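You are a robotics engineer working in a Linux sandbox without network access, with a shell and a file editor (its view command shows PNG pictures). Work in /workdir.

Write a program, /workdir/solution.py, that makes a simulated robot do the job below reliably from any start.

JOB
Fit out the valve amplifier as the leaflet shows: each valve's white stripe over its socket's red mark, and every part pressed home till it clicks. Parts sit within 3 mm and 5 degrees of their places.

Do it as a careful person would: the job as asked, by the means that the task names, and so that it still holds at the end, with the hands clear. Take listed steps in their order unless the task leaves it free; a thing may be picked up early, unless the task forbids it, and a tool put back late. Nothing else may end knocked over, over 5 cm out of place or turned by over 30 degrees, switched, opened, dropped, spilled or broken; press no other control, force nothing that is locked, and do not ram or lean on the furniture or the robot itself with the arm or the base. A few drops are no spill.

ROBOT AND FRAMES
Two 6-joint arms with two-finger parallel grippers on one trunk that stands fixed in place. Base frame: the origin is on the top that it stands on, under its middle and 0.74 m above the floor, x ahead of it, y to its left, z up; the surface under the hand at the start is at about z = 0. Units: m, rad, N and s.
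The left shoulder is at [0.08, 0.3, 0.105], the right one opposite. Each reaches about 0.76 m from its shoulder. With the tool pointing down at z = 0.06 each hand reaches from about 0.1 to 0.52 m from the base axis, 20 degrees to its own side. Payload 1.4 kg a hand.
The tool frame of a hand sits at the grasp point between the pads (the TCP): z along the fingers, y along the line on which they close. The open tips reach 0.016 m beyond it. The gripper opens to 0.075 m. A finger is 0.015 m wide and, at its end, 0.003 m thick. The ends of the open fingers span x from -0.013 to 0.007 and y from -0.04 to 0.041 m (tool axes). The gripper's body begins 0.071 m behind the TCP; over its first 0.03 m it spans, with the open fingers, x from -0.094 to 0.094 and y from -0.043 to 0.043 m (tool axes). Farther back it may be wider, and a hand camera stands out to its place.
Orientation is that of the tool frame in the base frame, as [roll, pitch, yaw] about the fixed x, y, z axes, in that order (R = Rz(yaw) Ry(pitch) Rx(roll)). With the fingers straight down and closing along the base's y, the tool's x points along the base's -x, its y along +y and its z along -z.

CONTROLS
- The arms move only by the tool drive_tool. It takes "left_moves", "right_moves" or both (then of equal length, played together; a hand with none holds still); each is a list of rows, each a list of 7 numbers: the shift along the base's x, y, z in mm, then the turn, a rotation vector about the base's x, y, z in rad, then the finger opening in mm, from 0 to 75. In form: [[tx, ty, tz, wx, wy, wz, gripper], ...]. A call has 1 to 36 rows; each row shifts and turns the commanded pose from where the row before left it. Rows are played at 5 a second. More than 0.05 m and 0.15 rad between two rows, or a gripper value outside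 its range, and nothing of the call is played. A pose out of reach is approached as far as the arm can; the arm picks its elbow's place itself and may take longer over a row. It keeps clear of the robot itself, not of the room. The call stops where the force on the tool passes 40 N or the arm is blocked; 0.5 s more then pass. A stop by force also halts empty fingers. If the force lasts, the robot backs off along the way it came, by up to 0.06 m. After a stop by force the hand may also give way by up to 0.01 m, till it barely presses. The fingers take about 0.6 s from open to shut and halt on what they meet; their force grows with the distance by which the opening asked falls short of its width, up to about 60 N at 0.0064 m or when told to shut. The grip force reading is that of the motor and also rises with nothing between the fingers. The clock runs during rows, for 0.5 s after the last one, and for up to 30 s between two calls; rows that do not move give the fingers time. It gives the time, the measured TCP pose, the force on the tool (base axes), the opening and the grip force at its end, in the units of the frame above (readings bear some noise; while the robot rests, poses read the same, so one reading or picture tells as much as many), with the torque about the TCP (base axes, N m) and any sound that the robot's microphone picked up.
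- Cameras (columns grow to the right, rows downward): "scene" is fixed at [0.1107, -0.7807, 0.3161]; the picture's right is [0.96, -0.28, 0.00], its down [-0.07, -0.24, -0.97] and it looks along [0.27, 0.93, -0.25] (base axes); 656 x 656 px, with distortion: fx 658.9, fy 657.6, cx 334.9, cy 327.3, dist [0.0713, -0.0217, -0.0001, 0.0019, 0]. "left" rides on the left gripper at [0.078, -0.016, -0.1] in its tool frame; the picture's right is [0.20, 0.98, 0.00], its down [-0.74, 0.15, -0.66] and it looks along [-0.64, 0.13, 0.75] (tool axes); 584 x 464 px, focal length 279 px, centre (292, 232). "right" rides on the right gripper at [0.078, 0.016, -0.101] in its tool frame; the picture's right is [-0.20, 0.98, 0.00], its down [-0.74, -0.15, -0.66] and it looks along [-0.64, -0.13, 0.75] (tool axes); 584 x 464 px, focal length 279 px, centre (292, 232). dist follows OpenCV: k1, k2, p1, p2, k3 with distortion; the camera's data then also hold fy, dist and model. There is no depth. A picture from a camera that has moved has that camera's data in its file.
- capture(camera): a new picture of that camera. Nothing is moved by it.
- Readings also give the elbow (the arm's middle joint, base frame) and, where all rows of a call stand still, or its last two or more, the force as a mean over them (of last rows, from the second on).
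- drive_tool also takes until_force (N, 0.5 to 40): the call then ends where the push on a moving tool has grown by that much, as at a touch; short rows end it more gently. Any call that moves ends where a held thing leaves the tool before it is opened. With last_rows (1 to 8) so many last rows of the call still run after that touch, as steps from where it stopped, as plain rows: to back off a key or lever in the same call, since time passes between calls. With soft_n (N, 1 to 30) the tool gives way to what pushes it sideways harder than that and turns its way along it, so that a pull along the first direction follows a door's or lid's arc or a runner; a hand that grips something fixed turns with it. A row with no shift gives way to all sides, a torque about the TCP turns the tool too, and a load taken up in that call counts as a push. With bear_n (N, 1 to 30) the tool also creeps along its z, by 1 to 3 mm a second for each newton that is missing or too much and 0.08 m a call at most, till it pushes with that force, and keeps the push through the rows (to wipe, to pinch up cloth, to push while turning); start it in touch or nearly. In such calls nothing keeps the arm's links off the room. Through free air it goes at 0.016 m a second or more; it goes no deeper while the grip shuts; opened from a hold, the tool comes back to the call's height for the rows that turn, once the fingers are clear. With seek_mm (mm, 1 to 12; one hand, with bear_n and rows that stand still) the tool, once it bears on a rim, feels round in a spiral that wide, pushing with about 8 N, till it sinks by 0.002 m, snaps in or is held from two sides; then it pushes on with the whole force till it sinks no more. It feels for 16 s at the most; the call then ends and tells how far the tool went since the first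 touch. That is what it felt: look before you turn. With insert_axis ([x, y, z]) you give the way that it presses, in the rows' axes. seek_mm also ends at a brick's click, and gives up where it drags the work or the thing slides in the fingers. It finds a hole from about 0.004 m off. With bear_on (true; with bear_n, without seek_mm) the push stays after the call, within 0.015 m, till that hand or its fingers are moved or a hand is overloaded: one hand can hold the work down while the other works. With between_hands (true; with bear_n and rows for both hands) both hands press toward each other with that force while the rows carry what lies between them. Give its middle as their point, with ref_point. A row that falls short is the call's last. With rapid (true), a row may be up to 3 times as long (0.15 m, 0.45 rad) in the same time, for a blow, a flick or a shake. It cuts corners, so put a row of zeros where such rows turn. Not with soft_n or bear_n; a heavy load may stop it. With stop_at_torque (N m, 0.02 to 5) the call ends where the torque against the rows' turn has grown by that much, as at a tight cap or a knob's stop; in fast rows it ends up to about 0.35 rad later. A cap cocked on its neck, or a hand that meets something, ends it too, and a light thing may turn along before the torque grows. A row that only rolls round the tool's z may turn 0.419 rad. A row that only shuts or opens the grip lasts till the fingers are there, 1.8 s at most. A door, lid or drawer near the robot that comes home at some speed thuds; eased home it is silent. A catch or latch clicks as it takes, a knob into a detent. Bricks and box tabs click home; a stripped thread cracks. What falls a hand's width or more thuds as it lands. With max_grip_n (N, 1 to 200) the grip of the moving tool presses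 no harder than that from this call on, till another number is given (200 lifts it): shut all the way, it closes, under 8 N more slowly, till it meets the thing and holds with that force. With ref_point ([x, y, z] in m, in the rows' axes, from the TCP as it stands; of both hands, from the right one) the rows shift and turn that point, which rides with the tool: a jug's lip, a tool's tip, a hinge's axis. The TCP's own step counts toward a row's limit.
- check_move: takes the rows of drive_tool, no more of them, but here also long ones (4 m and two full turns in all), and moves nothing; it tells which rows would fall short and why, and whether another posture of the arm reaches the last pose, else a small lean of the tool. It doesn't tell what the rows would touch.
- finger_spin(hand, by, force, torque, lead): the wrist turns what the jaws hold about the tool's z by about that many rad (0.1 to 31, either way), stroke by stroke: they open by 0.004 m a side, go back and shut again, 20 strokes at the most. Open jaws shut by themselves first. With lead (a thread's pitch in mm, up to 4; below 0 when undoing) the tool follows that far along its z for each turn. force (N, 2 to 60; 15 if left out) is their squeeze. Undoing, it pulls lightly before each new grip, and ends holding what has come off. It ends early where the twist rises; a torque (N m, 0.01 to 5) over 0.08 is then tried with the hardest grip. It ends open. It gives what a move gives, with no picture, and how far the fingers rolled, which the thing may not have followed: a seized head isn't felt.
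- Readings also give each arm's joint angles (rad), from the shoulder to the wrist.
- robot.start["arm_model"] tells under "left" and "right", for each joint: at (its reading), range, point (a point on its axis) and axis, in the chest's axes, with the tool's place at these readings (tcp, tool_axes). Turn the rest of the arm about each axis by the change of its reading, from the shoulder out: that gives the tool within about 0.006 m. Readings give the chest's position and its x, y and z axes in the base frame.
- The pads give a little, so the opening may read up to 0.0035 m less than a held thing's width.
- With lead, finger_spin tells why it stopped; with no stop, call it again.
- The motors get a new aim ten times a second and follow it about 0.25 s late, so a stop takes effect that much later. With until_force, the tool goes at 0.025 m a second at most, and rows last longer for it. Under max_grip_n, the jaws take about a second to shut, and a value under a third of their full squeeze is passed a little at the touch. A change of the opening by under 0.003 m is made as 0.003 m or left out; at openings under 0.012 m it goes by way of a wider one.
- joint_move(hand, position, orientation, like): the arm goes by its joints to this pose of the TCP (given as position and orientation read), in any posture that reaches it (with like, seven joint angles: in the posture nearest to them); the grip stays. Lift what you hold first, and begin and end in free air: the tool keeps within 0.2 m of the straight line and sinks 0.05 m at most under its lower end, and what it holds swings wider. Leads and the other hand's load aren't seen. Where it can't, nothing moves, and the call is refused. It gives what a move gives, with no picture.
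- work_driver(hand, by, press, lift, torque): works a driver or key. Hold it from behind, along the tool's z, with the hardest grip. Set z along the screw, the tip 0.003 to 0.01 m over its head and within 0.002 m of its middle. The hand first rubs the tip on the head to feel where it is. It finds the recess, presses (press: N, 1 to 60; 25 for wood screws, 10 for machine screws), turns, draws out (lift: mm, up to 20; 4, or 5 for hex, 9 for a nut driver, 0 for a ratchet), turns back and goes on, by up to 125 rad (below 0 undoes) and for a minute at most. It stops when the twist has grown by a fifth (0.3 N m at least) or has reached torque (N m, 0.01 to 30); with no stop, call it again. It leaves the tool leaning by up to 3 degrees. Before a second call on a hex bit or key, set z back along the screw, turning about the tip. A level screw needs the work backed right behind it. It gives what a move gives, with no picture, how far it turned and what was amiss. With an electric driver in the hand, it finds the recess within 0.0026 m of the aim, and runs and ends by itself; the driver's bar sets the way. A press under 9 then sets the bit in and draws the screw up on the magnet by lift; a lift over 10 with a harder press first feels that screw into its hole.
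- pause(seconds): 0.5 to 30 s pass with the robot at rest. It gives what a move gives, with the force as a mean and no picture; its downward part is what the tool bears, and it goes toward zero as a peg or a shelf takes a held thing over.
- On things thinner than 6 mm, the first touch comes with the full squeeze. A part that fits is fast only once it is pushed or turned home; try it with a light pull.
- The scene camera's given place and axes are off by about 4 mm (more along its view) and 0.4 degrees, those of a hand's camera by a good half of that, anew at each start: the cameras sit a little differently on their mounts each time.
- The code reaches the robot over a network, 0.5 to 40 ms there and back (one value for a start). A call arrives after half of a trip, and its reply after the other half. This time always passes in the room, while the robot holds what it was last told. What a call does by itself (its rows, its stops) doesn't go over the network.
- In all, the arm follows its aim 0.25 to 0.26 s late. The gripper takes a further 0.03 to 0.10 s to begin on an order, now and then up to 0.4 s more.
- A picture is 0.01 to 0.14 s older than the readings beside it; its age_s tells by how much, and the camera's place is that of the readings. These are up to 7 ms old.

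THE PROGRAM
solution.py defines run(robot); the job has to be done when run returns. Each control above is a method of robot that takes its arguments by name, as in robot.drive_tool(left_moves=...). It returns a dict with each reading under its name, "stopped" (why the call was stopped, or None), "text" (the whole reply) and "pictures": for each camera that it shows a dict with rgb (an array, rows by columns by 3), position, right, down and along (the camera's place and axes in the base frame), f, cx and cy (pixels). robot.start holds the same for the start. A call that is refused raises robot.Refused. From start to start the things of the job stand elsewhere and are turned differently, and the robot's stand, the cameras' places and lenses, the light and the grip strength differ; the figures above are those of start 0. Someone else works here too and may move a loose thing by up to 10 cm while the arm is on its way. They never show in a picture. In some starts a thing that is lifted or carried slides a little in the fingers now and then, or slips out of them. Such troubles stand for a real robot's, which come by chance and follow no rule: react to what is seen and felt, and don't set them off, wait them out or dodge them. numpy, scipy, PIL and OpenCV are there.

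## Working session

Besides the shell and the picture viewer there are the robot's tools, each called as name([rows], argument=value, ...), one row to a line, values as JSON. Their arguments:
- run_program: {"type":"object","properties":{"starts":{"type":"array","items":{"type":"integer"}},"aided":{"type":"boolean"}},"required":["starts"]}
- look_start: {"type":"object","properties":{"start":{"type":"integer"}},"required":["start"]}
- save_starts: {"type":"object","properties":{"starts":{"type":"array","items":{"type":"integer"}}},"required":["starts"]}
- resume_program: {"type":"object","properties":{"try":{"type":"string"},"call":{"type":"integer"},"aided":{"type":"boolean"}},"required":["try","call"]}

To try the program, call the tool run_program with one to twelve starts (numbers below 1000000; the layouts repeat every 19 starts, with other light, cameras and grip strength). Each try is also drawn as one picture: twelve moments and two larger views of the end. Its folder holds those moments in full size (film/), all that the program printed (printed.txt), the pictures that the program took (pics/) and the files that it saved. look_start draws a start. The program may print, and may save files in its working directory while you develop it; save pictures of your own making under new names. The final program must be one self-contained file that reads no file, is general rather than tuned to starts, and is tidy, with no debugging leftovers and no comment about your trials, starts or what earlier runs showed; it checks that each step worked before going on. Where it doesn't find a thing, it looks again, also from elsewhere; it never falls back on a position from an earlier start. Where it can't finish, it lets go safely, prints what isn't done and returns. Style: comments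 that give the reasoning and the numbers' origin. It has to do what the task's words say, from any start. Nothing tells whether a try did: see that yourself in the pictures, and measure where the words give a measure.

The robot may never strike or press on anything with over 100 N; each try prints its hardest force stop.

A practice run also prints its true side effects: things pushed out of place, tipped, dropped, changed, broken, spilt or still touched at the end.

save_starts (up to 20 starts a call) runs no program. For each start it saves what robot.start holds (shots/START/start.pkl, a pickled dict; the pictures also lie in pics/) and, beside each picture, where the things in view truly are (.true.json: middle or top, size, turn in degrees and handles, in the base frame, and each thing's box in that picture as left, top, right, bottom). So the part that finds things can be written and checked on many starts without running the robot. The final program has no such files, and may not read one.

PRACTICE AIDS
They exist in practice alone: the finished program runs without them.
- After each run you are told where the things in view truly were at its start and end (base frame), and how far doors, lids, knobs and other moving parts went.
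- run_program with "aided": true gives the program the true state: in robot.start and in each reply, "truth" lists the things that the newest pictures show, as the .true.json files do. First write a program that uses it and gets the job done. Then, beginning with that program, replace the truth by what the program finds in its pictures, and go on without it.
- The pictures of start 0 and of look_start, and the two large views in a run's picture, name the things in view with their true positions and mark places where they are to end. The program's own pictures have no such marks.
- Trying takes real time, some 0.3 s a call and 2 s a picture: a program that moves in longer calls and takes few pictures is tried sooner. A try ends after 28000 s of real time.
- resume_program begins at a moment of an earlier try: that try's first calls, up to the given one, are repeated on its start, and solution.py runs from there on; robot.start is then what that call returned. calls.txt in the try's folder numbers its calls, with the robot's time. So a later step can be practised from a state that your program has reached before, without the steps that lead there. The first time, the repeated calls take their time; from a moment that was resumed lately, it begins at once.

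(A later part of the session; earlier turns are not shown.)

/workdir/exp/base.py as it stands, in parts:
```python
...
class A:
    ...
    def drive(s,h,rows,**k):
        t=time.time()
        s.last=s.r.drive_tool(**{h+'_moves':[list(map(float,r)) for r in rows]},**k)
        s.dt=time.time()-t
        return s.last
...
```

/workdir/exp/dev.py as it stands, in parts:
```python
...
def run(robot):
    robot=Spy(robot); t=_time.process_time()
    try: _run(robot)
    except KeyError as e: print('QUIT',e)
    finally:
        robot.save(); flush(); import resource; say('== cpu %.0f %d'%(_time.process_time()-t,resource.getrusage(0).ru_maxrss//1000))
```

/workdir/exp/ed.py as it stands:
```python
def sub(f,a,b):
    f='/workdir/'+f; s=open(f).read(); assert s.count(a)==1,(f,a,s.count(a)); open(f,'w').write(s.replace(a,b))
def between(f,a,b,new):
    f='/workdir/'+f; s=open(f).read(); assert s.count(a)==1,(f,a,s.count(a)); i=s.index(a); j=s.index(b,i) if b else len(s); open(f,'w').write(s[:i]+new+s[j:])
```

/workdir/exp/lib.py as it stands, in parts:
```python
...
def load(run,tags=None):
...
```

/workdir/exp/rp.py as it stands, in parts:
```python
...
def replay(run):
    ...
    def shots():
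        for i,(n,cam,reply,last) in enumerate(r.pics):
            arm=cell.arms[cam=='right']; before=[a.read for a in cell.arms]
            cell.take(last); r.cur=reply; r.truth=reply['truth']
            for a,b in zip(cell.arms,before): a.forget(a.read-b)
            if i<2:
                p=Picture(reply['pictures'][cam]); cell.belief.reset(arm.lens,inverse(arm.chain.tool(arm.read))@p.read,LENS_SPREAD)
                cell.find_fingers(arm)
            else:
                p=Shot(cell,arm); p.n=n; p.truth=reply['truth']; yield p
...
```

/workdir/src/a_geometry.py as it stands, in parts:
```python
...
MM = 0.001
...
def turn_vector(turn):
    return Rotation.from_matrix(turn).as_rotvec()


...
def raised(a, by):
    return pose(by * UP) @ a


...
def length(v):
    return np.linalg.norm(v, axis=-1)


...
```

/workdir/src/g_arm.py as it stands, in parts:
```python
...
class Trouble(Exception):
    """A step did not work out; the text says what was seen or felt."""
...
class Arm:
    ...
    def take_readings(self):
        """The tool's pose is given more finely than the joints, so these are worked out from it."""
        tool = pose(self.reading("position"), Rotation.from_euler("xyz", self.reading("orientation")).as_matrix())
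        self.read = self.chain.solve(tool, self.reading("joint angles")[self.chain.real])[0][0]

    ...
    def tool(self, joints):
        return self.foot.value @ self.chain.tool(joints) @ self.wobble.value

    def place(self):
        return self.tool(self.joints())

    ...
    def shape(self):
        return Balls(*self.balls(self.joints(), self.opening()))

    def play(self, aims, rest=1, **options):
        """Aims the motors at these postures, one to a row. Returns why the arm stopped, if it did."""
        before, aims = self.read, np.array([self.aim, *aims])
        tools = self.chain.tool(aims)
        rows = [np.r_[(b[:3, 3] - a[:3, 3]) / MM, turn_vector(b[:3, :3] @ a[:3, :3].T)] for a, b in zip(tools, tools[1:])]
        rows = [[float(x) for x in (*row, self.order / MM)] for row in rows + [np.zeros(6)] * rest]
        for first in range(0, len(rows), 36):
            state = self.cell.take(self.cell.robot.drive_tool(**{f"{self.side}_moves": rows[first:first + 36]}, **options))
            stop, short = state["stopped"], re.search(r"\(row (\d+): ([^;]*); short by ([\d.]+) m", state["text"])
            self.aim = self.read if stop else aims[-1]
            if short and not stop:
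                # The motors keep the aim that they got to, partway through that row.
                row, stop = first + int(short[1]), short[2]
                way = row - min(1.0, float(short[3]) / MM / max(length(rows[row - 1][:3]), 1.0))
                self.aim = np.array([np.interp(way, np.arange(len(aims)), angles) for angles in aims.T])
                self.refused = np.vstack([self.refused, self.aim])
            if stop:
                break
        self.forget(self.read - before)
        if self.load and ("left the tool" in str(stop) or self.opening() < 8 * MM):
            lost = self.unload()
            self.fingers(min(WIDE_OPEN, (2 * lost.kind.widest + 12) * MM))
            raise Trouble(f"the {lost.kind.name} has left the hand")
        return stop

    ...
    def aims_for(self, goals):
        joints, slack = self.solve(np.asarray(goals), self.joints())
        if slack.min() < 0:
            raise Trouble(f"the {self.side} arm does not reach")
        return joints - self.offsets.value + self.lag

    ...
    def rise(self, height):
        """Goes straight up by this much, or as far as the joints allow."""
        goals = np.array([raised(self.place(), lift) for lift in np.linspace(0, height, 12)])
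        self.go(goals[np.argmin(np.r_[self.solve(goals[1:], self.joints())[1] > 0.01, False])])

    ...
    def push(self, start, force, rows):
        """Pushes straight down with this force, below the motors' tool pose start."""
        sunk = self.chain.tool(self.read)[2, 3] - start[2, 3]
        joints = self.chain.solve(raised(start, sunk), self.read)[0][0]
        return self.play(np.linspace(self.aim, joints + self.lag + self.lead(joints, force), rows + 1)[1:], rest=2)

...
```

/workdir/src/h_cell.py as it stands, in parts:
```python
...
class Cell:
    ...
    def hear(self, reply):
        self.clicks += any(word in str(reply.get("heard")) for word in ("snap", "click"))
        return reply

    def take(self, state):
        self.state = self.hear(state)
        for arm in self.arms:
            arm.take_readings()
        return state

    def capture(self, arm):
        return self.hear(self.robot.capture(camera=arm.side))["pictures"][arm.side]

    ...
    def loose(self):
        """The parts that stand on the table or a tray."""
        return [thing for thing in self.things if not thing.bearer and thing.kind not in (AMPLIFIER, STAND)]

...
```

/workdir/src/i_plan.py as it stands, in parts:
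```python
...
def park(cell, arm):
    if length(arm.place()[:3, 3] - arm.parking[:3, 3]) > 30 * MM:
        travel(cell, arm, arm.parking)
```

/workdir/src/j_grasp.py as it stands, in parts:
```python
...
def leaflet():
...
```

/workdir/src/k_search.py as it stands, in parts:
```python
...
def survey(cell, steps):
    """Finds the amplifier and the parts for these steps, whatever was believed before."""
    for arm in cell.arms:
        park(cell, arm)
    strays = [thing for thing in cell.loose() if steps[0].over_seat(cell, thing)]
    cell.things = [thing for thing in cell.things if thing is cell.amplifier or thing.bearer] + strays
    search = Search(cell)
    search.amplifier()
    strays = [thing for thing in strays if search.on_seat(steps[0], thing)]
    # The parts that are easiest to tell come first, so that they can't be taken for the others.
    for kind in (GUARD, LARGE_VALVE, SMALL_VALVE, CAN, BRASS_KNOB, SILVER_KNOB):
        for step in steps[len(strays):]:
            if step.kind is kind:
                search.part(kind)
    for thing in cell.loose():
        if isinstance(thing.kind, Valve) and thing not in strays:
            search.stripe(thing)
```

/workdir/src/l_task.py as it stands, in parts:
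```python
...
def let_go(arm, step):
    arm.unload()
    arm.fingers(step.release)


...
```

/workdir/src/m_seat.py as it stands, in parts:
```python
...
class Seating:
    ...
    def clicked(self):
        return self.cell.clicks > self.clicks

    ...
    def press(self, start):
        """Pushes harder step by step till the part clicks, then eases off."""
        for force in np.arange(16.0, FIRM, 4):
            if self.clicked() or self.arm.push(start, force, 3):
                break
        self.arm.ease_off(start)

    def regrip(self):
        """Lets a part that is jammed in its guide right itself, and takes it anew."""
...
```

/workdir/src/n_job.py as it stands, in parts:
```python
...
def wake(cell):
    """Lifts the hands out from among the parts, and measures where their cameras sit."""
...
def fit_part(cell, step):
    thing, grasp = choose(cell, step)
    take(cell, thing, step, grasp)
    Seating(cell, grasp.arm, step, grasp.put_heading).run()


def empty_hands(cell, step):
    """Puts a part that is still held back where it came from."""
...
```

resume_program(try="030_start115", call=199, aided=true)

```text
start 115: the program ran to its end; ended at 409 s after 1 calls; force stops 0; side effects: amp guard is still touched; picture: runs/031_start115/film.png
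truly, at the start (base frame, m): valve amplifier middle [0.246, 0.15, 0.048], turned -90.0 degrees; large valve middle [0.371, 0.4, 0.059], turned -89.0 degrees; large valve middle [0.301, 0.399, 0.059], turned -89.0 degrees; small valve middle [0.231, 0.398, 0.044], turned -89.0 degrees; shield can middle [0.245, -0.171, 0.047], turned -88.0 degrees; valve guard middle [0.4, -0.167, 0.062], turned -88.0 degrees; valve guard middle [0.32, -0.169, 0.062], turned -88.0 degrees; volume knob middle [-0.036, -0.147, 0.01], turned 61.0 degrees; balance knob middle [0.156, 0.397, 0.014], turned -89.0 degrees; teal t-shirt middle [0.269, -0.432, 0.05], its own corners (two of the hem, then the upper outer ends) [[0.226, -0.53, 0.006], [0.245, -0.498, 0.005], [0.309, -0.528, 0.035], [0.294, -0.528, 0.008]], the middle of its top edge [0.291, -0.373, 0.083], 12% lying open; guard tray middle [0.29, -0.17, 0.007], turned -88.0 degrees; washing basket middle [0.275, -0.428, 0.035], turned 180.0 degrees; valve tray middle [0.266, 0.399, 0.01], turned -89.0 degrees; amplifier leaflet middle [0.529, 0.132, 0.133], turned -91.0 degrees
truly, at the end (base frame, m): valve amplifier middle [0.246, 0.15, 0.048], turned -90.0 degrees; large valve middle [0.243, 0.082, 0.102], turned -90.0 degrees; large valve middle [0.242, 0.218, 0.102], turned -90.0 degrees; shield can middle [0.242, 0.15, 0.089], turned -8.0 degrees; valve guard middle [0.4, -0.167, 0.062], turned -88.0 degrees; valve guard middle [0.243, 0.218, 0.107], turned -28.0 degrees; volume knob middle [-0.036, -0.147, 0.01], turned 61.0 degrees; balance knob middle [0.156, 0.397, 0.014], turned -89.0 degrees; valve tray middle [0.266, 0.399, 0.01], turned -89.0 degrees; amplifier leaflet middle [0.529, 0.132, 0.133], turned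 -91.0 degrees; guard tray middle [0.29, -0.17, 0.007], turned -88.0 degrees
0 stopped in row 3 (right hand): the arm was blocked; the commanded pose is now the measured one [0.2389, 0.2216, 0.1552] [0.5, 0.7, -0.5] None
```

```bash
cd /workdir && cat > solution.py <<'E'
def run(robot):
    row=[-2.4,-7.2,-9.8,-0.036,0.012,0.001,0]
    r=robot.drive_tool(right_moves=[row]*7+[[0]*7]*2)
    print(r['stopped'],r['right_position'],r['right_wrist_force'],r.get('right_mean force'),r.get('heard'))
E
```

```text
(no output)
```

resume_program(try="030_start115", call=199, aided=true)

```text
start 115: the program ran to its end; ended at 411 s after 1 calls; force stops 0; side effects: amp guard is still touched; picture: runs/032_start115/film.png
truly, at the start (base frame, m): valve amplifier middle [0.246, 0.15, 0.048], turned -90.0 degrees; large valve middle [0.371, 0.4, 0.059], turned -89.0 degrees; large valve middle [0.301, 0.399, 0.059], turned -89.0 degrees; small valve middle [0.231, 0.398, 0.044], turned -89.0 degrees; shield can middle [0.245, -0.171, 0.047], turned -88.0 degrees; valve guard middle [0.4, -0.167, 0.062], turned -88.0 degrees; valve guard middle [0.32, -0.169, 0.062], turned -88.0 degrees; volume knob middle [-0.036, -0.147, 0.01], turned 61.0 degrees; balance knob middle [0.156, 0.397, 0.014], turned -89.0 degrees; teal t-shirt middle [0.269, -0.432, 0.05], its own corners (two of the hem, then the upper outer ends) [[0.226, -0.53, 0.006], [0.245, -0.498, 0.005], [0.309, -0.528, 0.035], [0.294, -0.528, 0.008]], the middle of its top edge [0.291, -0.373, 0.083], 12% lying open; guard tray middle [0.29, -0.17, 0.007], turned -88.0 degrees; washing basket middle [0.275, -0.428, 0.035], turned 180.0 degrees; valve tray middle [0.266, 0.399,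 0.01], turned -89.0 degrees; amplifier leaflet middle [0.529, 0.132, 0.133], turned -91.0 degrees
truly, at the end (base frame, m): valve amplifier middle [0.246, 0.15, 0.048], turned -90.0 degrees; large valve middle [0.243, 0.082, 0.102], turned -90.0 degrees; large valve middle [0.242, 0.218, 0.102], turned -90.0 degrees; shield can middle [0.242, 0.15, 0.089], turned -8.0 degrees; valve guard middle [0.4, -0.167, 0.062], turned -88.0 degrees; valve guard middle [0.242, 0.218, 0.104], turned -28.0 degrees; volume knob middle [-0.036, -0.147, 0.01], turned 61.0 degrees; balance knob middle [0.156, 0.397, 0.014], turned -89.0 degrees; valve tray middle [0.266, 0.399, 0.01], turned -89.0 degrees; amplifier leaflet middle [0.529, 0.132, 0.133], turned -91.0 degrees; guard tray middle [0.29, -0.17, 0.007], turned -88.0 degrees
stopped in row 9 (right hand): the arm was blocked; the commanded pose is now the measured one [0.2382, 0.2222, 0.1514] [0.2, 0.6, 1.4] [-1.31, -1.58, 20.94] snap
```

```bash
cd /workdir/exp && cat > p1.py <<'E'
from ed import *
f='src/g_arm.py'
between(f,'    def play(self, aims, rest=1, **options):','        for first in range(0, len(rows), 36):','''    def rows(self, aims):
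        """The steps of the tool from each of these postures to the next."""
        tools = self.chain.tool(aims)
        turns = [turn_vector(b[:3, :3] @ a[:3, :3].T) for a, b in zip(tools, tools[1:])]
        return np.c_[np.diff(tools[:, :3, 3], axis=0), np.reshape(turns, (-1, 3))]

    def play(self, aims, rest=1, pace=40 * MM, **options):
        """Aims the motors at these postures, one to a row, with more between them where the tool
        would step farther than pace. Returns why the arm stopped, if it did."""
        before, aims = self.read, np.array([self.aim, *aims])
        counts = [1 + int(max(length(row[:3]), 0.3 * length(row[3:])) / pace) for row in self.rows(aims)]
        aims = np.vstack([aims[0]] + [np.linspace(a, b, count + 1)[1:] for a, b, count in zip(aims, aims[1:], counts)])
        rows = [[*map(float, np.r_[row[:3] / MM, row[3:]]), self.order / MM] for row in [*self.rows(aims), *np.zeros((rest, 6))]]
''')
sub(f,'rows + 1)[1:], rest=2)','rows + 1)[1:], 2, 20 * MM)')
f='src/m_seat.py'
sub(f,'''        """Pushes harder step by step till the part clicks, then eases off."""
        for force in np.arange(16.0, FIRM, 4):
            if self.clicked() or self.arm.push(start, force, 3):
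''','''        """Pushes harder step by step till the part clicks, then eases off.

        A push that bends the arm far is made in full, though its call then ends as "blocked".
        """
        for force in np.arange(16.0, FIRM, 4):
            if self.clicked() or "force" in str(self.arm.push(start, force, 3)):
''')
E
cat ed.py; python3 p1.py; sed -n '/def rows/,/return stop/p' ../src/g_arm.py
```

```text
def sub(f,a,b):
    f='/workdir/'+f; s=open(f).read(); assert s.count(a)==1,(f,a,s.count(a)); open(f,'w').write(s.replace(a,b))
def between(f,a,b,new):
    f='/workdir/'+f; s=open(f).read(); assert s.count(a)==1,(f,a,s.count(a)); i=s.index(a); j=s.index(b,i) if b else len(s); open(f,'w').write(s[:i]+new+s[j:])
    def rows(self, aims):
        """The steps of the tool from each of these postures to the next."""
        tools = self.chain.tool(aims)
        turns = [turn_vector(b[:3, :3] @ a[:3, :3].T) for a, b in zip(tools, tools[1:])]
        return np.c_[np.diff(tools[:, :3, 3], axis=0), np.reshape(turns, (-1, 3))]

    def play(self, aims, rest=1, pace=40 * MM, **options):
        """Aims the motors at these postures, one to a row, with more between them where the tool
        would step farther than pace. Returns why the arm stopped, if it did."""
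        before, aims = self.read, np.array([self.aim, *aims])
        counts = [1 + int(max(length(row[:3]), 0.3 * length(row[3:])) / pace) for row in self.rows(aims)]
        aims = np.vstack([aims[0]] + [np.linspace(a, b, count + 1)[1:] for a, b, count in zip(aims, aims[1:], counts)])
        rows = [[*map(float, np.r_[row[:3] / MM, row[3:]]), self.order / MM] for row in [*self.rows(aims), *np.zeros((rest, 6))]]
        for first in range(0, len(rows), 36):
            state = self.cell.take(self.cell.robot.drive_tool(**{f"{self.side}_moves": rows[first:first + 36]}, **options))
            stop, short = state["stopped"], re.search(r"\(row (\d+): ([^;]*); short by ([\d.]+) m", state["text"])
            self.aim = self.read if stop else aims[-1]
            if short and not stop:
                # The motors keep the aim that they got to, partway through that row.
                row, stop = first + int(short[1]), short[2]
                way = row - min(1.0, float(short[3]) / MM / max(length(rows[row - 1][:3]), 1.0))
                self.aim = np.array([np.interp(way, np.arange(len(aims)), angles) for angles in aims.T])
                self.refused = np.vstack([self.refused, self.aim])
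            if stop:
                break
        self.forget(self.read - before)
        if self.load and ("left the tool" in str(stop) or self.opening() < 8 * MM):
            lost = self.unload()
            self.fingers(min(WIDE_OPEN, (2 * lost.kind.widest + 12) * MM))
            raise Trouble(f"the {lost.kind.name} has left the hand")
        return stop
```

```bash
cd /workdir && ls runs/030_start127/ | tr '\n' ' ' | cut -c1-600; echo; grep -n "knob" runs/030_start127/log.txt | cut -c1-150 | tail -24; ls tmp | head -50 | tr '\n' ' '; python3 -c "
import json
print(json.dumps(json.load(open('shots/0/pics/000_scene.true.json')))[:2500])" 2>/dev/null || ls shots/0 shots/0/pics
```

```text
calls.txt film film.png log.pkl log.txt moves.pkl ov_008.jpg ov_010.jpg ov_013.jpg ov_015.jpg ov_017.jpg ov_020.jpg ov_023.jpg ov_026.jpg ov_028.jpg ov_031.jpg ov_033.jpg ov_036.jpg ov_039.jpg ov_043.jpg ov_047.jpg ov_048.jpg ov_052.jpg ov_053.jpg ov_061.jpg ov_062.jpg ov_077.jpg ov_080.jpg ov_084.jpg ov_089.jpg ov_090.jpg ov_093.jpg ov_094.jpg ov_112.jpg ov_115.jpg ov_119.jpg ov_123.jpg ov_124.jpg ov_129.jpg ov_130.jpg ov_144.jpg ov_147.jpg ov_152.jpg ov_156.jpg ov_157.jpg ov_161.jpg ov_162.jpg ov_176.jpg ov_179.jpg ov_183.jpg ov_187.jpg ov_188.jpg ov_192.jpg ov_193.jpg ov_207.jpg ov_210.jpg 

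394:===== balance knob t=464
495:===== volume knob t=592
a.png amp_views.pkl armerr.pkl b.png fr.pkl m0.png m1.png m2.png o0.txt o1.txt ov_008.jpg ov_010.jpg ov_013.jpg ov_015.jpg s0 s0.txt s1 s1.txt sc_019_start20.pkl sc_019_start22.pkl sc_019_start24.pkl sc_019_start27.pkl sc_019_start31.pkl sc_019_start33.pkl sc_019_start36.pkl self.pkl selfx.pkl sol_dev.py wide.pkl {"time_s": 0.0, "things": [{"name": "valve amplifier", "centre": [0.295, 0.037, 0.048], "size": [0.23, 0.17, 0.096], "yaw": -40.0, "tilt": 0, "foot_top_z": [0.0, 0.096], "box": [187, 314, 398, 433]}, {"name": "large valve", "centre": [0.457, 0.292, 0.059], "size": [0.037, 0.037, 0.107], "yaw": -93.0, "tilt": 0, "foot_top_z": [0.005, 0.112], "box": [342, 279, 363, 324]}, {"name": "large valve", "centre": [0.387, 0.295, 0.059], "size": [0.037, 0.037, 0.107], "yaw": -93.0, "tilt": 0, "foot_top_z": [0.005, 0.112], "box": [303, 282, 324, 326]}, {"name": "small valve", "centre": [0.317, 0.298, 0.044], "size": [0.028, 0.028, 0.078], "yaw": -93.0, "tilt": 0, "foot_top_z": [0.005, 0.083], "box": [266, 300, 281, 315]}, {"name": "shield can", "centre": [0.366, -0.275, 0.047], "size": [0.037, 0.035, 0.086], "yaw": -88.0, "tilt": 0, "foot_top_z": [0.004, 0.09], "box": [426, 410, 472, 514]}, {"name": "valve guard", "centre": [0.521, -0.269, 0.062], "size": [0.05, 0.048, 0.116], "yaw": -88.0, "tilt": 0, "foot_top_z": [0.004, 0.12], "box": [559, 363, 628, 490]}, {"name": "valve guard", "centre": [0.439, -0.273, 0.062], "size": [0.05, 0.048, 0.116], "yaw": -83.0, "tilt": 0, "foot_top_z": [0.004, 0.12], "box": [488, 370, 552, 503]}, {"name": "volume knob", "centre": [0.182, -0.258, 0.01], "size": [0.032, 0.032, 0.02], "yaw": -162.0, "tilt": 0, "foot_top_z": [0.0, 0.02], "box": [228, 499, 266, 538]}, {"name": "balance knob",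 "centre": [0.242, 0.302, 0.014], "size": [0.024, 0.024, 0.02], "yaw": -93.0, "tilt": 0, "foot_top_z": [0.004, 0.024], "box": [223, 335, 238, 350]}, {"name": "valve tray", "centre": [0.352, 0.297, 0.01], "size": [0.14, 0.3, 0.019], "yaw": -93.0, "tilt": 0, "foot_top_z": [0.0, 0.019], "box": [206, 327, 388, 363]}, {"name": "guard tray", "centre": [0.411, -0.273, 0.007], "size": [0.14, 0.3, 0.013], "yaw": -88.0, "tilt": 0, "foot_top_z": [0.0, 0.013], "box": [319, 440, 669, 553]}, {"name": "teal t-shirt", "centre": [0.369, -0.532, 0.05], "corners": [[0.464, -0.612, 0.009], [0.487, -0.486, 0.014], [0.283, -0.444, 0.072], [0.267, -0.627, 0.019]], "top_z": 0.145, "own_corners": [[0.326, -0.63, 0.006], [0.345, -0.598, 0.005], [0.409, -0.628, 0.035], [0.394, -0.628, 0.008]], "lies_open": 0.12, "neck": [0.391, -0.473, 0.083], "box": [449, 481, 678, 669]}, {"name": "washing basket", "centre": [0.375, -0.528, 0.035], "size": [0.3, 0.232, 0.07], "yaw": 180.0, "tilt": 0, "foot_top_z": [0.0, 0.07], "box": [353, 491, 678, 669]}, {"name": "amplifier leaflet", "centre": [
```

```bash
cd /workdir && python3 - <<'E'
import pickle,numpy as np,cv2
P=pickle.load(open('runs/030_start127/log.pkl','rb'))
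print([(n,c) for n,c,r,l in P][-16:])
ims=[]
def crop(r,c,name,pad=14):
    for t in r['truth']:
        if t['name']==name and 'box' in t:
            l,tp,ri,b=t['box']; im=r['pictures'][c]['rgb'][...,::-1]
            x=im[max(tp-pad,0):b+pad,max(l-pad,0):ri+pad][::-1,::-1]
            if x.size and ri-l>25: return x
for name in('balance knob','volume knob'):
    xs=[crop(r,c,name) for n,c,r,l in P[-18:]]
    xs=sorted([x for x in xs if x is not None],key=lambda x:-x.size)[:4]
    ims.append(np.hstack([cv2.resize(x,(240,240),interpolation=cv2.INTER_CUBIC) for x in xs]+[np.zeros((240,240,3),np.uint8)]*(4-len(xs))))
xs=[crop(r,c,'amplifier leaflet',0) for n,c,r,l in P]
x=max([x for x in xs if x is not None],key=lambda x:x.size)
ims.append(cv2.resize(x,(960,int(960*x.shape[0]/x.shape[1])),interpolation=cv2.INTER_CUBIC))
cv2.imwrite('tmp/a.png',np.vstack(ims))
E
```

```text
[(259, 'left'), (270, 'left'), (275, 'right'), (278, 'right'), (282, 'right'), (286, 'right'), (287, 'left'), (294, 'right'), (295, 'left'), (317, 'right'), (320, 'right'), (325, 'right'), (329, 'right'), (330, 'left'), (335, 'right'), (336, 'left')]Traceback (most recent call last):
  File "<stdin>", line 16, in <module>
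ValueError: max() iterable argument is empty
```

View /workdir/tmp/a.png

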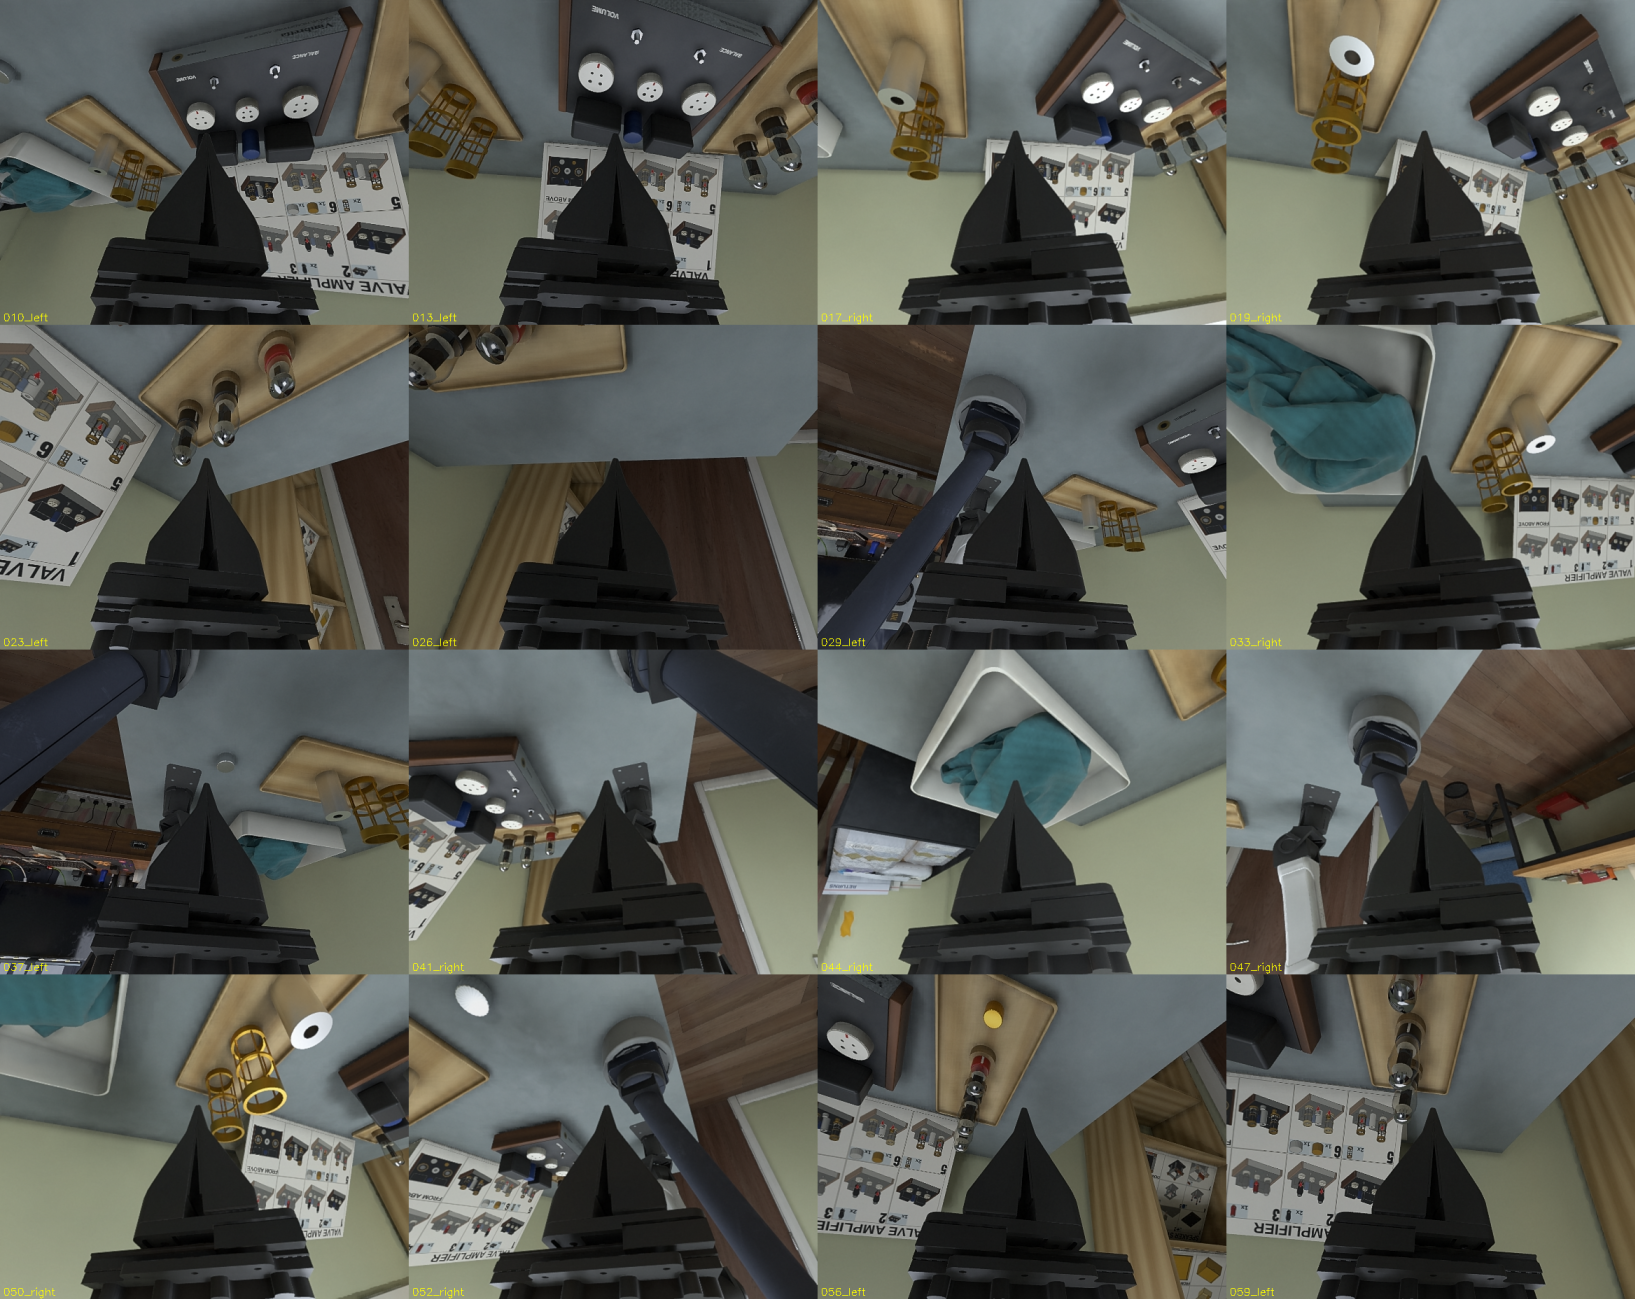

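```bash
cd /workdir && python3 - <<'E'
import pickle,numpy as np,cv2
P=pickle.load(open('runs/030_start127/log.pkl','rb'))+pickle.load(open('runs/030_start126/log.pkl','rb'))[-16:]
ims=[]
def crop(r,c,name,half):
    p=r['pictures'][c]
    for t in r['truth']:
        if t['name']==name:
            d=np.array(t['centre'])-p['position']; z=d@p['along']
            if z<0.03: continue
            u,v=p['cx']+p['f']*d@p['right']/z,p['cy']+p['f']*d@p['down']/z; h=int(half*p['f']/z)
            if h<u<584-h and h<v<464-h: return p['rgb'][int(v)-h:int(v)+h,int(u)-h:int(u)+h,::-1][::-1,::-1]
for name in('balance knob','volume knob'):
    xs=[crop(r,c,name,0.035) for n,c,r,l in P]
    xs=sorted([x for x in xs if x is not None],key=lambda x:-x.size)[0:15:3]
    ims.append(np.hstack([cv2.resize(x,(200,200),interpolation=cv2.INTER_CUBIC) for x in xs]))
cv2.imwrite('tmp/a.png',np.vstack(ims))
E
ls -t runs/00*/pics/* | head -3; ls runs | head -30 | tr '\n' ' '; ls *.png exp/*.png 2>/dev/null
```

```text
runs/002_start4/pics/000_left.json
runs/002_start4/pics/000_left.png
runs/002_start4/pics/000_right.json
002_start4 003_start7 004_start6 005_start9 006_start0 007_start0 007_start11 007_start5 007_start9 008_start7 009_start7 010_start0 010_start9 011_start10 012_start10 012_start14 012_start3 013_start10 014_start10 015_start10 016_start10 017_start20 018_start20 019_start20 019_start22 019_start24 019_start27 019_start31 019_start33 019_start36 
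```

View /workdir/tmp/a.png

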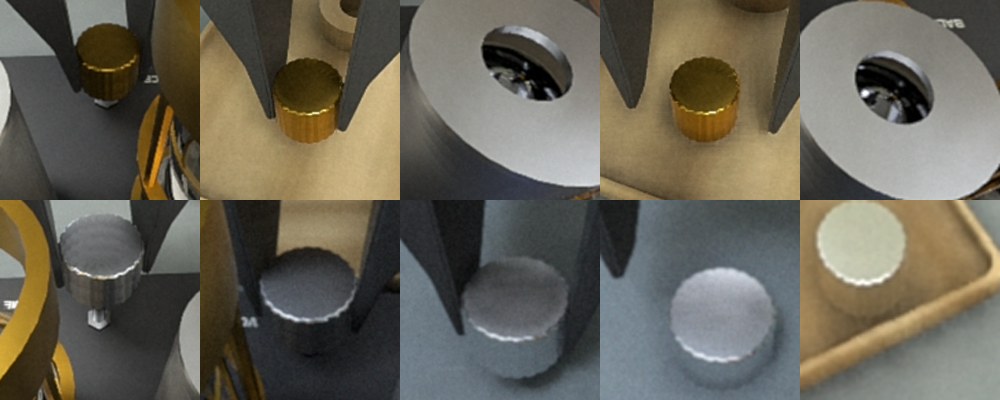

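```bash
cd /workdir/exp && cat > p2.py <<'E'
from ed import *
f='src/n_job.py'
between(f,'def run(robot):',None,'''def give_up(cell, step):
    """Frees the hands. A part that can't be put back is lowered till it bears on something."""
    with suppress(Trouble):
        empty_hands(cell, step)
    for arm in cell.arms:
        if arm.load:
            ways_down = np.arange(0, arm.load.place()[2, 3] + 10 * MM, 4 * MM)
            with suppress(Trouble):
                arm.play(arm.aims_for([raised(arm.place(), -way) for way in ways_down]), until_force=8)
        if arm.load:
            let_go(arm, step)
            with suppress(Trouble):
                arm.rise(step.exit)


def run(robot):
    cell, steps = Cell(robot), leaflet()
    for _ in range(10):
        try:
            if not cell.amplifier:
                wake(cell)
            empty_hands(cell, steps[0])
            survey(cell, steps)
            for step in steps:
                fit_part(cell, step)
        except Trouble as trouble:
            print(f"Looking again, since {trouble}.")
        steps = [step for step in steps if not step.done]
        if not steps:
            break
    else:
        give_up(cell, steps[0])
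    for arm in cell.arms * 2:
        with suppress(Trouble):
            park(cell, arm)
    print("Not done: " + ", ".join(step.name for step in steps) if steps else "All parts have clicked home.")
''')
sub('src/a_geometry.py','import re\n','import re\nfrom contextlib import suppress\n')
sub('src/g_arm.py','''state = self.cell.take(self.cell.robot.drive_tool(**{f"{self.side}_moves": rows[first:first + 36]}, **options))''',
 '''state = self.cell.drive(**{f"{self.side}_moves": rows[first:first + 36]}, **options)''')
between('src/h_cell.py','    def take(self, state):','    def capture','''    def drive(self, **order):
        try:
            self.state = self.hear(self.robot.drive_tool(**order))
        except self.robot.Refused as refusal:
            raise Trouble(f"the robot has refused a move ({refusal})") from refusal
        for arm in self.arms:
            arm.take_readings()
        return self.state

''')
sub('src/k_search.py','''    cell.things = [thing for thing in cell.things if thing is cell.amplifier or thing.bearer] + strays
''','''    # Stands that are empty stay where they are; the others are found again with their valves.
    stands = [stand for stand in cell.things if stand.kind is STAND and
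              all(length((stand.place() - thing.place())[:2, 3]) > 30 * MM for thing in cell.loose())]
    cell.things = [thing for thing in cell.things if thing is cell.amplifier or thing.bearer] + strays + stands
''')
sub('exp/rp.py','cell.take(last);','cell.state=last; [a.take_readings() for a in cell.arms];')
E
python3 p2.py; cd ..; grep -n "cell.take\|\.take(" src/*.py exp/sim*.py exp/dev.py | head; python3 exp/build.py exp/dev.py
```

```text
(no output)
```

run_program(starts=[128,129,130,131,132,134], aided=true)

```text
start 128: the program ran to its end; ended at 841 s after 414 calls; force stops 0; side effects: none; picture: runs/033_start128/film.png
truly, at the start (base frame, m): valve amplifier middle [0.31, 0.006, 0.048], turned 71.0 degrees; large valve middle [0.459, 0.29, 0.059], turned -95.0 degrees; large valve middle [0.39, 0.296, 0.059], turned -95.0 degrees; small valve middle [0.32, 0.302, 0.044], turned -95.0 degrees; shield can middle [0.353, -0.275, 0.047], turned -91.0 degrees; valve guard middle [0.508, -0.279, 0.062], turned -91.0 degrees; valve guard middle [0.428, -0.277, 0.062], turned -91.0 degrees; volume knob middle [0.196, -0.292, 0.01], turned 128.0 degrees; balance knob middle [0.245, 0.308, 0.014], turned -95.0 degrees; valve tray middle [0.355, 0.299, 0.01], turned -95.0 degrees; guard tray middle [0.398, -0.276, 0.007], turned -91.0 degrees; teal t-shirt middle [0.369, -0.532, 0.05], its own corners (two of the hem, then the upper outer ends) [[0.326, -0.63, 0.006], [0.345, -0.598, 0.005], [0.409, -0.628, 0.035], [0.394, -0.628, 0.008]], the middle of its top edge [0.391, -0.473, 0.083], 12% lying open; washing basket middle [0.375, -0.528, 0.035], turned 180.0 degrees; amplifier leaflet middle [0.627, 0.05, 0.133],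 turned -89.0 degrees
truly, at the end (base frame, m): valve amplifier middle [0.31, 0.006, 0.048], turned 71.0 degrees; large valve middle [0.336, 0.069, 0.102], turned 71.0 degrees; large valve middle [0.291, -0.06, 0.102], turned 71.0 degrees; shield can middle [0.313, 0.004, 0.089], turned -10.0 degrees; valve guard middle [0.336, 0.069, 0.104], turned -60.0 degrees; valve guard middle [0.291, -0.06, 0.104], turned -11.0 degrees; volume knob middle [0.374, 0.021, 0.059], turned 19.0 degrees; balance knob middle [0.351, -0.047, 0.059], turned 7.0 degrees; teal t-shirt middle [0.369, -0.532, 0.05], its own corners (two of the hem, then the upper outer ends) [[0.326, -0.63, 0.006], [0.345, -0.598, 0.005], [0.409, -0.628, 0.035], [0.394, -0.628, 0.008]], the middle of its top edge [0.391, -0.473, 0.083], 12% lying open; valve tray middle [0.354, 0.299, 0.01], turned -95.0 degrees; washing basket middle [0.375, -0.528, 0.035], turned 180.0 degrees; guard tray middle [0.398, -0.276, 0.007], turned -91.0 degrees
Looking again, since the brass knob is not where it was.
All parts have clicked home.

start 129: the program ran to its end; ended at 611 s after 312 calls; force stops 0; side effects: none; picture: runs/033_start129/film.png
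truly, at the start (base frame, m): valve amplifier middle [0.302, 0.128, 0.048], turned 142.0 degrees; large valve middle [0.461, 0.381, 0.059], turned -97.0 degrees; large valve middle [0.391, 0.389, 0.059], turned -97.0 degrees; small valve middle [0.322, 0.398, 0.044], turned -97.0 degrees; shield can middle [0.369, -0.186, 0.047], turned -88.0 degrees; valve guard middle [0.524, -0.18, 0.062], turned -88.0 degrees; valve guard middle [0.444, -0.183, 0.062], turned -88.0 degrees; volume knob middle [0.21, -0.176, 0.01], turned -144.0 degrees; balance knob middle [0.247, 0.408, 0.014], turned -97.0 degrees; teal t-shirt middle [0.369, -0.432, 0.05], its own corners (two of the hem, then the upper outer ends) [[0.326, -0.53, 0.006], [0.345, -0.498, 0.005], [0.409, -0.528, 0.035], [0.394, -0.528, 0.008]], the middle of its top edge [0.391, -0.373, 0.083], 12% lying open; guard tray middle [0.414, -0.184, 0.007], turned -88.0 degrees; washing basket middle [0.375, -0.428, 0.035], turned 180.0 degrees; valve tray middle [0.357, 0.394, 0.01], turned -97.0 degrees; memory module middle [0.45, 0.575, -0.217], turned -90.0 degrees; memory module middle [0.45, 0.535, -0.217], turned -90.0 degrees; yellow drive middle [0.545, 0.575, -0.182], turned -90.0 degrees
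truly, at the end (base frame, m): valve amplifier middle [0.302, 0.128, 0.048], turned 142.0 degrees; large valve middle [0.251, 0.173, 0.102], turned 142.0 degrees; large valve middle [0.358, 0.09, 0.102], turned 142.0 degrees; small valve middle [0.304, 0.131, 0.087], turned 142.0 degrees; shield can middle [0.305, 0.132, 0.089], turned -29.0 degrees; valve guard middle [0.251, 0.173, 0.104], turned -11.0 degrees; valve guard middle [0.358, 0.09, 0.104], turned -33.0 degrees; volume knob middle [0.308, 0.195, 0.059], turned -146.0 degrees; balance knob middle [0.365, 0.151, 0.059], turned -56.0 degrees; teal t-shirt middle [0.369, -0.432, 0.05], its own corners (two of the hem, then the upper outer ends) [[0.326, -0.53, 0.006], [0.345, -0.498, 0.005], [0.409, -0.528, 0.035], [0.394, -0.528, 0.008]], the middle of its top edge [0.391, -0.373, 0.083], 12% lying open; washing basket middle [0.375, -0.428, 0.035], turned 180.0 degrees; valve tray middle [0.356, 0.394, 0.01], turned -97.0 degrees; guard tray middle [0.414, -0.184, 0.007], turned -88.0 degrees
All parts have clicked home.

start 130: the program ran to its end; ended at 479 s after 242 calls; force stops 0; side effects: amp shield is still touched; picture: runs/033_start130/film.png
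truly, at the start (base frame, m): valve amplifier middle [0.348, 0.042, 0.048], turned -34.0 degrees; large valve middle [0.464, 0.283, 0.059], turned -85.0 degrees; large valve middle [0.394, 0.277, 0.059], turned -85.0 degrees; small valve middle [0.324, 0.271, 0.044], turned -85.0 degrees; shield can middle [0.305, -0.215, 0.047], turned -84.0 degrees; valve guard middle [0.459, -0.198, 0.062], turned -84.0 degrees; valve guard middle [0.38, -0.207, 0.062], turned -84.0 degrees; volume knob middle [0.251, -0.271, 0.014], turned -65.0 degrees; balance knob middle [0.249, 0.265, 0.014], turned -85.0 degrees; valve tray middle [0.359, 0.274, 0.01], turned -85.0 degrees; guard tray middle [0.35, -0.21, 0.007], turned -84.0 degrees; teal t-shirt middle [0.369, -0.532, 0.05], its own corners (two of the hem, then the upper outer ends) [[0.326, -0.63, 0.006], [0.345, -0.598, 0.005], [0.409, -0.628, 0.035], [0.394, -0.628, 0.008]], the middle of its top edge [0.391, -0.473, 0.083], 12% lying open; washing basket middle [0.375, -0.528, 0.035], turned 180.0 degrees; amplifier leaflet middle [0.632, 0.042, 0.133], turned -89.0 degrees
truly, at the end (base frame, m): valve amplifier middle [0.348, 0.042, 0.048], turned -34.0 degrees; large valve middle [0.402, 0.0, 0.102], turned -34.0 degrees; large valve middle [0.29, 0.077, 0.102], turned -34.0 degrees; small valve middle [0.346, 0.039, 0.087], turned -34.0 degrees; shield can middle [0.304, -0.215, 0.063], turned -71.0 degrees; valve guard middle [0.459, -0.198, 0.062], turned -84.0 degrees; valve guard middle [0.38, -0.207, 0.062], turned -84.0 degrees; volume knob middle [0.251, -0.271, 0.014], turned -65.0 degrees; balance knob middle [0.249, 0.265, 0.014], turned -85.0 degrees; guard tray middle [0.35, -0.21, 0.007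], turned -84.0 degrees; valve tray middle [0.359, 0.274, 0.01], turned -85.0 degrees; teal t-shirt middle [0.369, -0.532, 0.05], its own corners (two of the hem, then the upper outer ends) [[0.326, -0.63, 0.006], [0.345, -0.598, 0.005], [0.409, -0.628, 0.035], [0.394, -0.628, 0.008]], the middle of its top edge [0.391, -0.473, 0.083], 12% lying open; washing basket middle [0.375, -0.528, 0.035], turned 180.0 degrees; amplifier leaflet middle [0.632, 0.042, 0.133], turned -89.0 degrees
Looking again, since the shield can does not find its way in.
Looking again, since the right arm does not reach.
Looking again, since the right arm does not reach.
QUIT 'the right arm does not reach'

start 131: the program ran to its end; ended at 670 s after 348 calls; force stops 0; side effects: none; picture: runs/033_start131/film.png
truly, at the start (base frame, m): valve amplifier middle [0.351, -0.015, 0.048], turned -2.0 degrees; large valve middle [0.464, 0.259, 0.059], turned -90.0 degrees; large valve middle [0.394, 0.259, 0.059], turned -90.0 degrees; small valve middle [0.324, 0.259, 0.044], turned -90.0 degrees; shield can middle [0.323, -0.246, 0.047], turned -79.0 degrees; valve guard middle [0.476, -0.217, 0.062], turned -79.0 degrees; valve guard middle [0.397, -0.232, 0.062], turned -79.0 degrees; volume knob middle [0.217, -0.364, 0.01], turned -126.0 degrees; balance knob middle [0.249, 0.259, 0.014], turned -90.0 degrees; valve tray middle [0.359, 0.259, 0.01], turned -90.0 degrees; guard tray middle [0.368, -0.237, 0.007], turned -79.0 degrees; teal t-shirt middle [0.369, -0.532, 0.05], its own corners (two of the hem, then the upper outer ends) [[0.326, -0.63, 0.006], [0.345, -0.598, 0.005], [0.409, -0.628, 0.035], [0.394, -0.628, 0.008]], the middle of its top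 edge [0.391, -0.473, 0.083], 12% lying open; washing basket middle [0.375, -0.528, 0.035], turned 180.0 degrees; amplifier leaflet middle [0.625, 0.03, 0.133], turned -90.0 degrees
truly, at the end (base frame, m): valve amplifier middle [0.351, -0.015, 0.048], turned -2.0 degrees; large valve middle [0.419, -0.022, 0.102], turned -2.0 degrees; large valve middle [0.283, -0.016, 0.102], turned -2.0 degrees; small valve middle [0.351, -0.019, 0.087], turned -2.0 degrees; shield can middle [0.351, -0.019, 0.089], turned -92.0 degrees; valve guard middle [0.419, -0.022, 0.104], turned -36.0 degrees; valve guard middle [0.283, -0.016, 0.104], turned -18.0 degrees; volume knob middle [0.385, -0.072, 0.059], turned 151.0 degrees; balance knob middle [0.313, -0.07, 0.059], turned -42.0 degrees; teal t-shirt middle [0.369, -0.532, 0.05], its own corners (two of the hem, then the upper outer ends) [[0.326, -0.63, 0.006], [0.345, -0.598, 0.005], [0.409, -0.628, 0.035], [0.394, -0.628, 0.008]], the middle of its top edge [0.391, -0.473, 0.083], 12% lying open; washing basket middle [0.375, -0.528, 0.035], turned 180.0 degrees; valve tray middle [0.359, 0.259, 0.01], turned -90.0 degrees; guard tray middle [0.368, -0.237, 0.007], turned -79.0 degrees
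All parts have clicked home.

start 132: the program ran to its end; ended at 606 s after 322 calls; force stops 0; side effects: none; picture: runs/033_start132/film.png
truly, at the start (base frame, m): valve amplifier middle [0.342, 0.068, 0.048], turned -121.0 degrees; large valve middle [0.461, 0.309, 0.059], turned -89.0 degrees; large valve middle [0.391, 0.308, 0.059], turned -89.0 degrees; small valve middle [0.321, 0.307, 0.044], turned -89.0 degrees; shield can middle [0.326, -0.28, 0.047], turned -101.0 degrees; valve guard middle [0.478, -0.311, 0.062], turned -101.0 degrees; valve guard middle [0.4, -0.295, 0.062], turned -102.0 degrees; volume knob middle [0.245, -0.307, 0.014], turned -45.0 degrees; balance knob middle [0.246, 0.306, 0.014], turned -89.0 degrees; valve tray middle [0.356, 0.307, 0.01], turned -89.0 degrees; guard tray middle [0.37, -0.289, 0.007], turned -101.0 degrees; teal t-shirt middle [0.369, -0.532, 0.05], its own corners (two of the hem, then the upper outer ends) [[0.326, -0.63, 0.006], [0.345, -0.598, 0.005], [0.409, -0.628, 0.035], [0.394, -0.628, 0.008]], the middle of its top edge [0.391, -0.473, 0.083], 12% lying open; washing basket middle [0.375, -0.528, 0.035], turned 180.0 degrees; amplifier leaflet middle [0.625, 0.03, 0.133], turned -90.0 degrees
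truly, at the end (base frame, m): valve amplifier middle [0.342, 0.068, 0.048], turned -121.0 degrees; large valve middle [0.304, 0.012, 0.102], turned -121.0 degrees; large valve middle [0.374, 0.128, 0.102], turned -121.0 degrees; shield can middle [0.339, 0.07, 0.089], turned -38.0 degrees; valve guard middle [0.304, 0.012, 0.104], turned -17.0 degrees; valve guard middle [0.373, 0.128, 0.104], turned -77.0 degrees; volume knob middle [0.275, 0.066, 0.059], turned 83.0 degrees; balance knob middle [0.312, 0.128, 0.059], turned 110.0 degrees; teal t-shirt middle [0.369, -0.532, 0.05], its own corners (two of the hem, then the upper outer ends) [[0.326, -0.63, 0.006], [0.345, -0.598, 0.005], [0.409, -0.628, 0.035], [0.394, -0.628, 0.008]], the middle of its top edge [0.391, -0.473, 0.083], 12% lying open; valve tray middle [0.355, 0.307, 0.01], turned -89.0 degrees; guard tray middle [0.37, -0.29, 0.007], turned -101.0 degrees; washing basket middle [0.375, -0.528, 0.035], turned 180.0 degrees
All parts have clicked home.

start 134: the program ran to its end; ended at 703 s after 353 calls; force stops 0; side effects: none; picture: runs/033_start134/film.png
truly, at the start (base frame, m): valve amplifier middle [0.246, 0.15, 0.048], turned -90.0 degrees; large valve middle [0.371, 0.4, 0.059], turned -89.0 degrees; large valve middle [0.301, 0.399, 0.059], turned -89.0 degrees; small valve middle [0.231, 0.398, 0.044], turned -89.0 degrees; shield can middle [0.245, -0.171, 0.047], turned -88.0 degrees; valve guard middle [0.4, -0.167, 0.062], turned -88.0 degrees; valve guard middle [0.32, -0.169, 0.062], turned -88.0 degrees; volume knob middle [-0.036, -0.147, 0.01], turned 61.0 degrees; balance knob middle [0.156, 0.397, 0.014], turned -89.0 degrees; teal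 t-shirt middle [0.269, -0.432, 0.05], its own corners (two of the hem, then the upper outer ends) [[0.226, -0.53, 0.006], [0.245, -0.498, 0.005], [0.309, -0.528, 0.035], [0.294, -0.528, 0.008]], the middle of its top edge [0.291, -0.373, 0.083], 12% lying open; guard tray middle [0.29, -0.17, 0.007], turned -88.0 degrees; washing basket middle [0.275, -0.428, 0.035], turned 180.0 degrees; valve tray middle [0.266, 0.399, 0.01], turned -89.0 degrees; heat sink middle [0.25, 0.55, -0.221], turned -90.0 degrees; memory module middle [0.35, 0.575, -0.217], turned -90.0 degrees; yellow drive middle [0.445, 0.575, -0.182], turned -90.0 degrees
truly, at the end (base frame, m): valve amplifier middle [0.246, 0.15, 0.048], turned -90.0 degrees; large valve middle [0.243, 0.082, 0.102], turned -90.0 degrees; large valve middle [0.242, 0.218, 0.102], turned -90.0 degrees; small valve middle [0.243, 0.15, 0.087], turned -90.0 degrees; shield can middle [0.242, 0.15, 0.089], turned 2.0 degrees; valve guard middle [0.243, 0.082, 0.104], turned -29.0 degrees; valve guard middle [0.242, 0.218, 0.104], turned -18.0 degrees; volume knob middle [0.191, 0.114, 0.059], turned 91.0 degrees; balance knob middle [0.19, 0.186, 0.059], turned 130.0 degrees; teal t-shirt middle [0.269, -0.432, 0.05], its own corners (two of the hem, then the upper outer ends) [[0.226, -0.53, 0.006], [0.245, -0.498, 0.005], [0.309, -0.528, 0.035], [0.294, -0.528, 0.008]], the middle of its top edge [0.291, -0.373, 0.083], 12% lying open; washing basket middle [0.275, -0.428, 0.035], turned 180.0 degrees; valve tray middle [0.266, 0.398, 0.01], turned -89.0 degrees; guard tray middle [0.29, -0.17, 0.007], turned -88.0 degrees; amplifier leaflet middle [0.529, 0.132, 0.133], turned -91.0 degrees
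All parts have clicked home.
```

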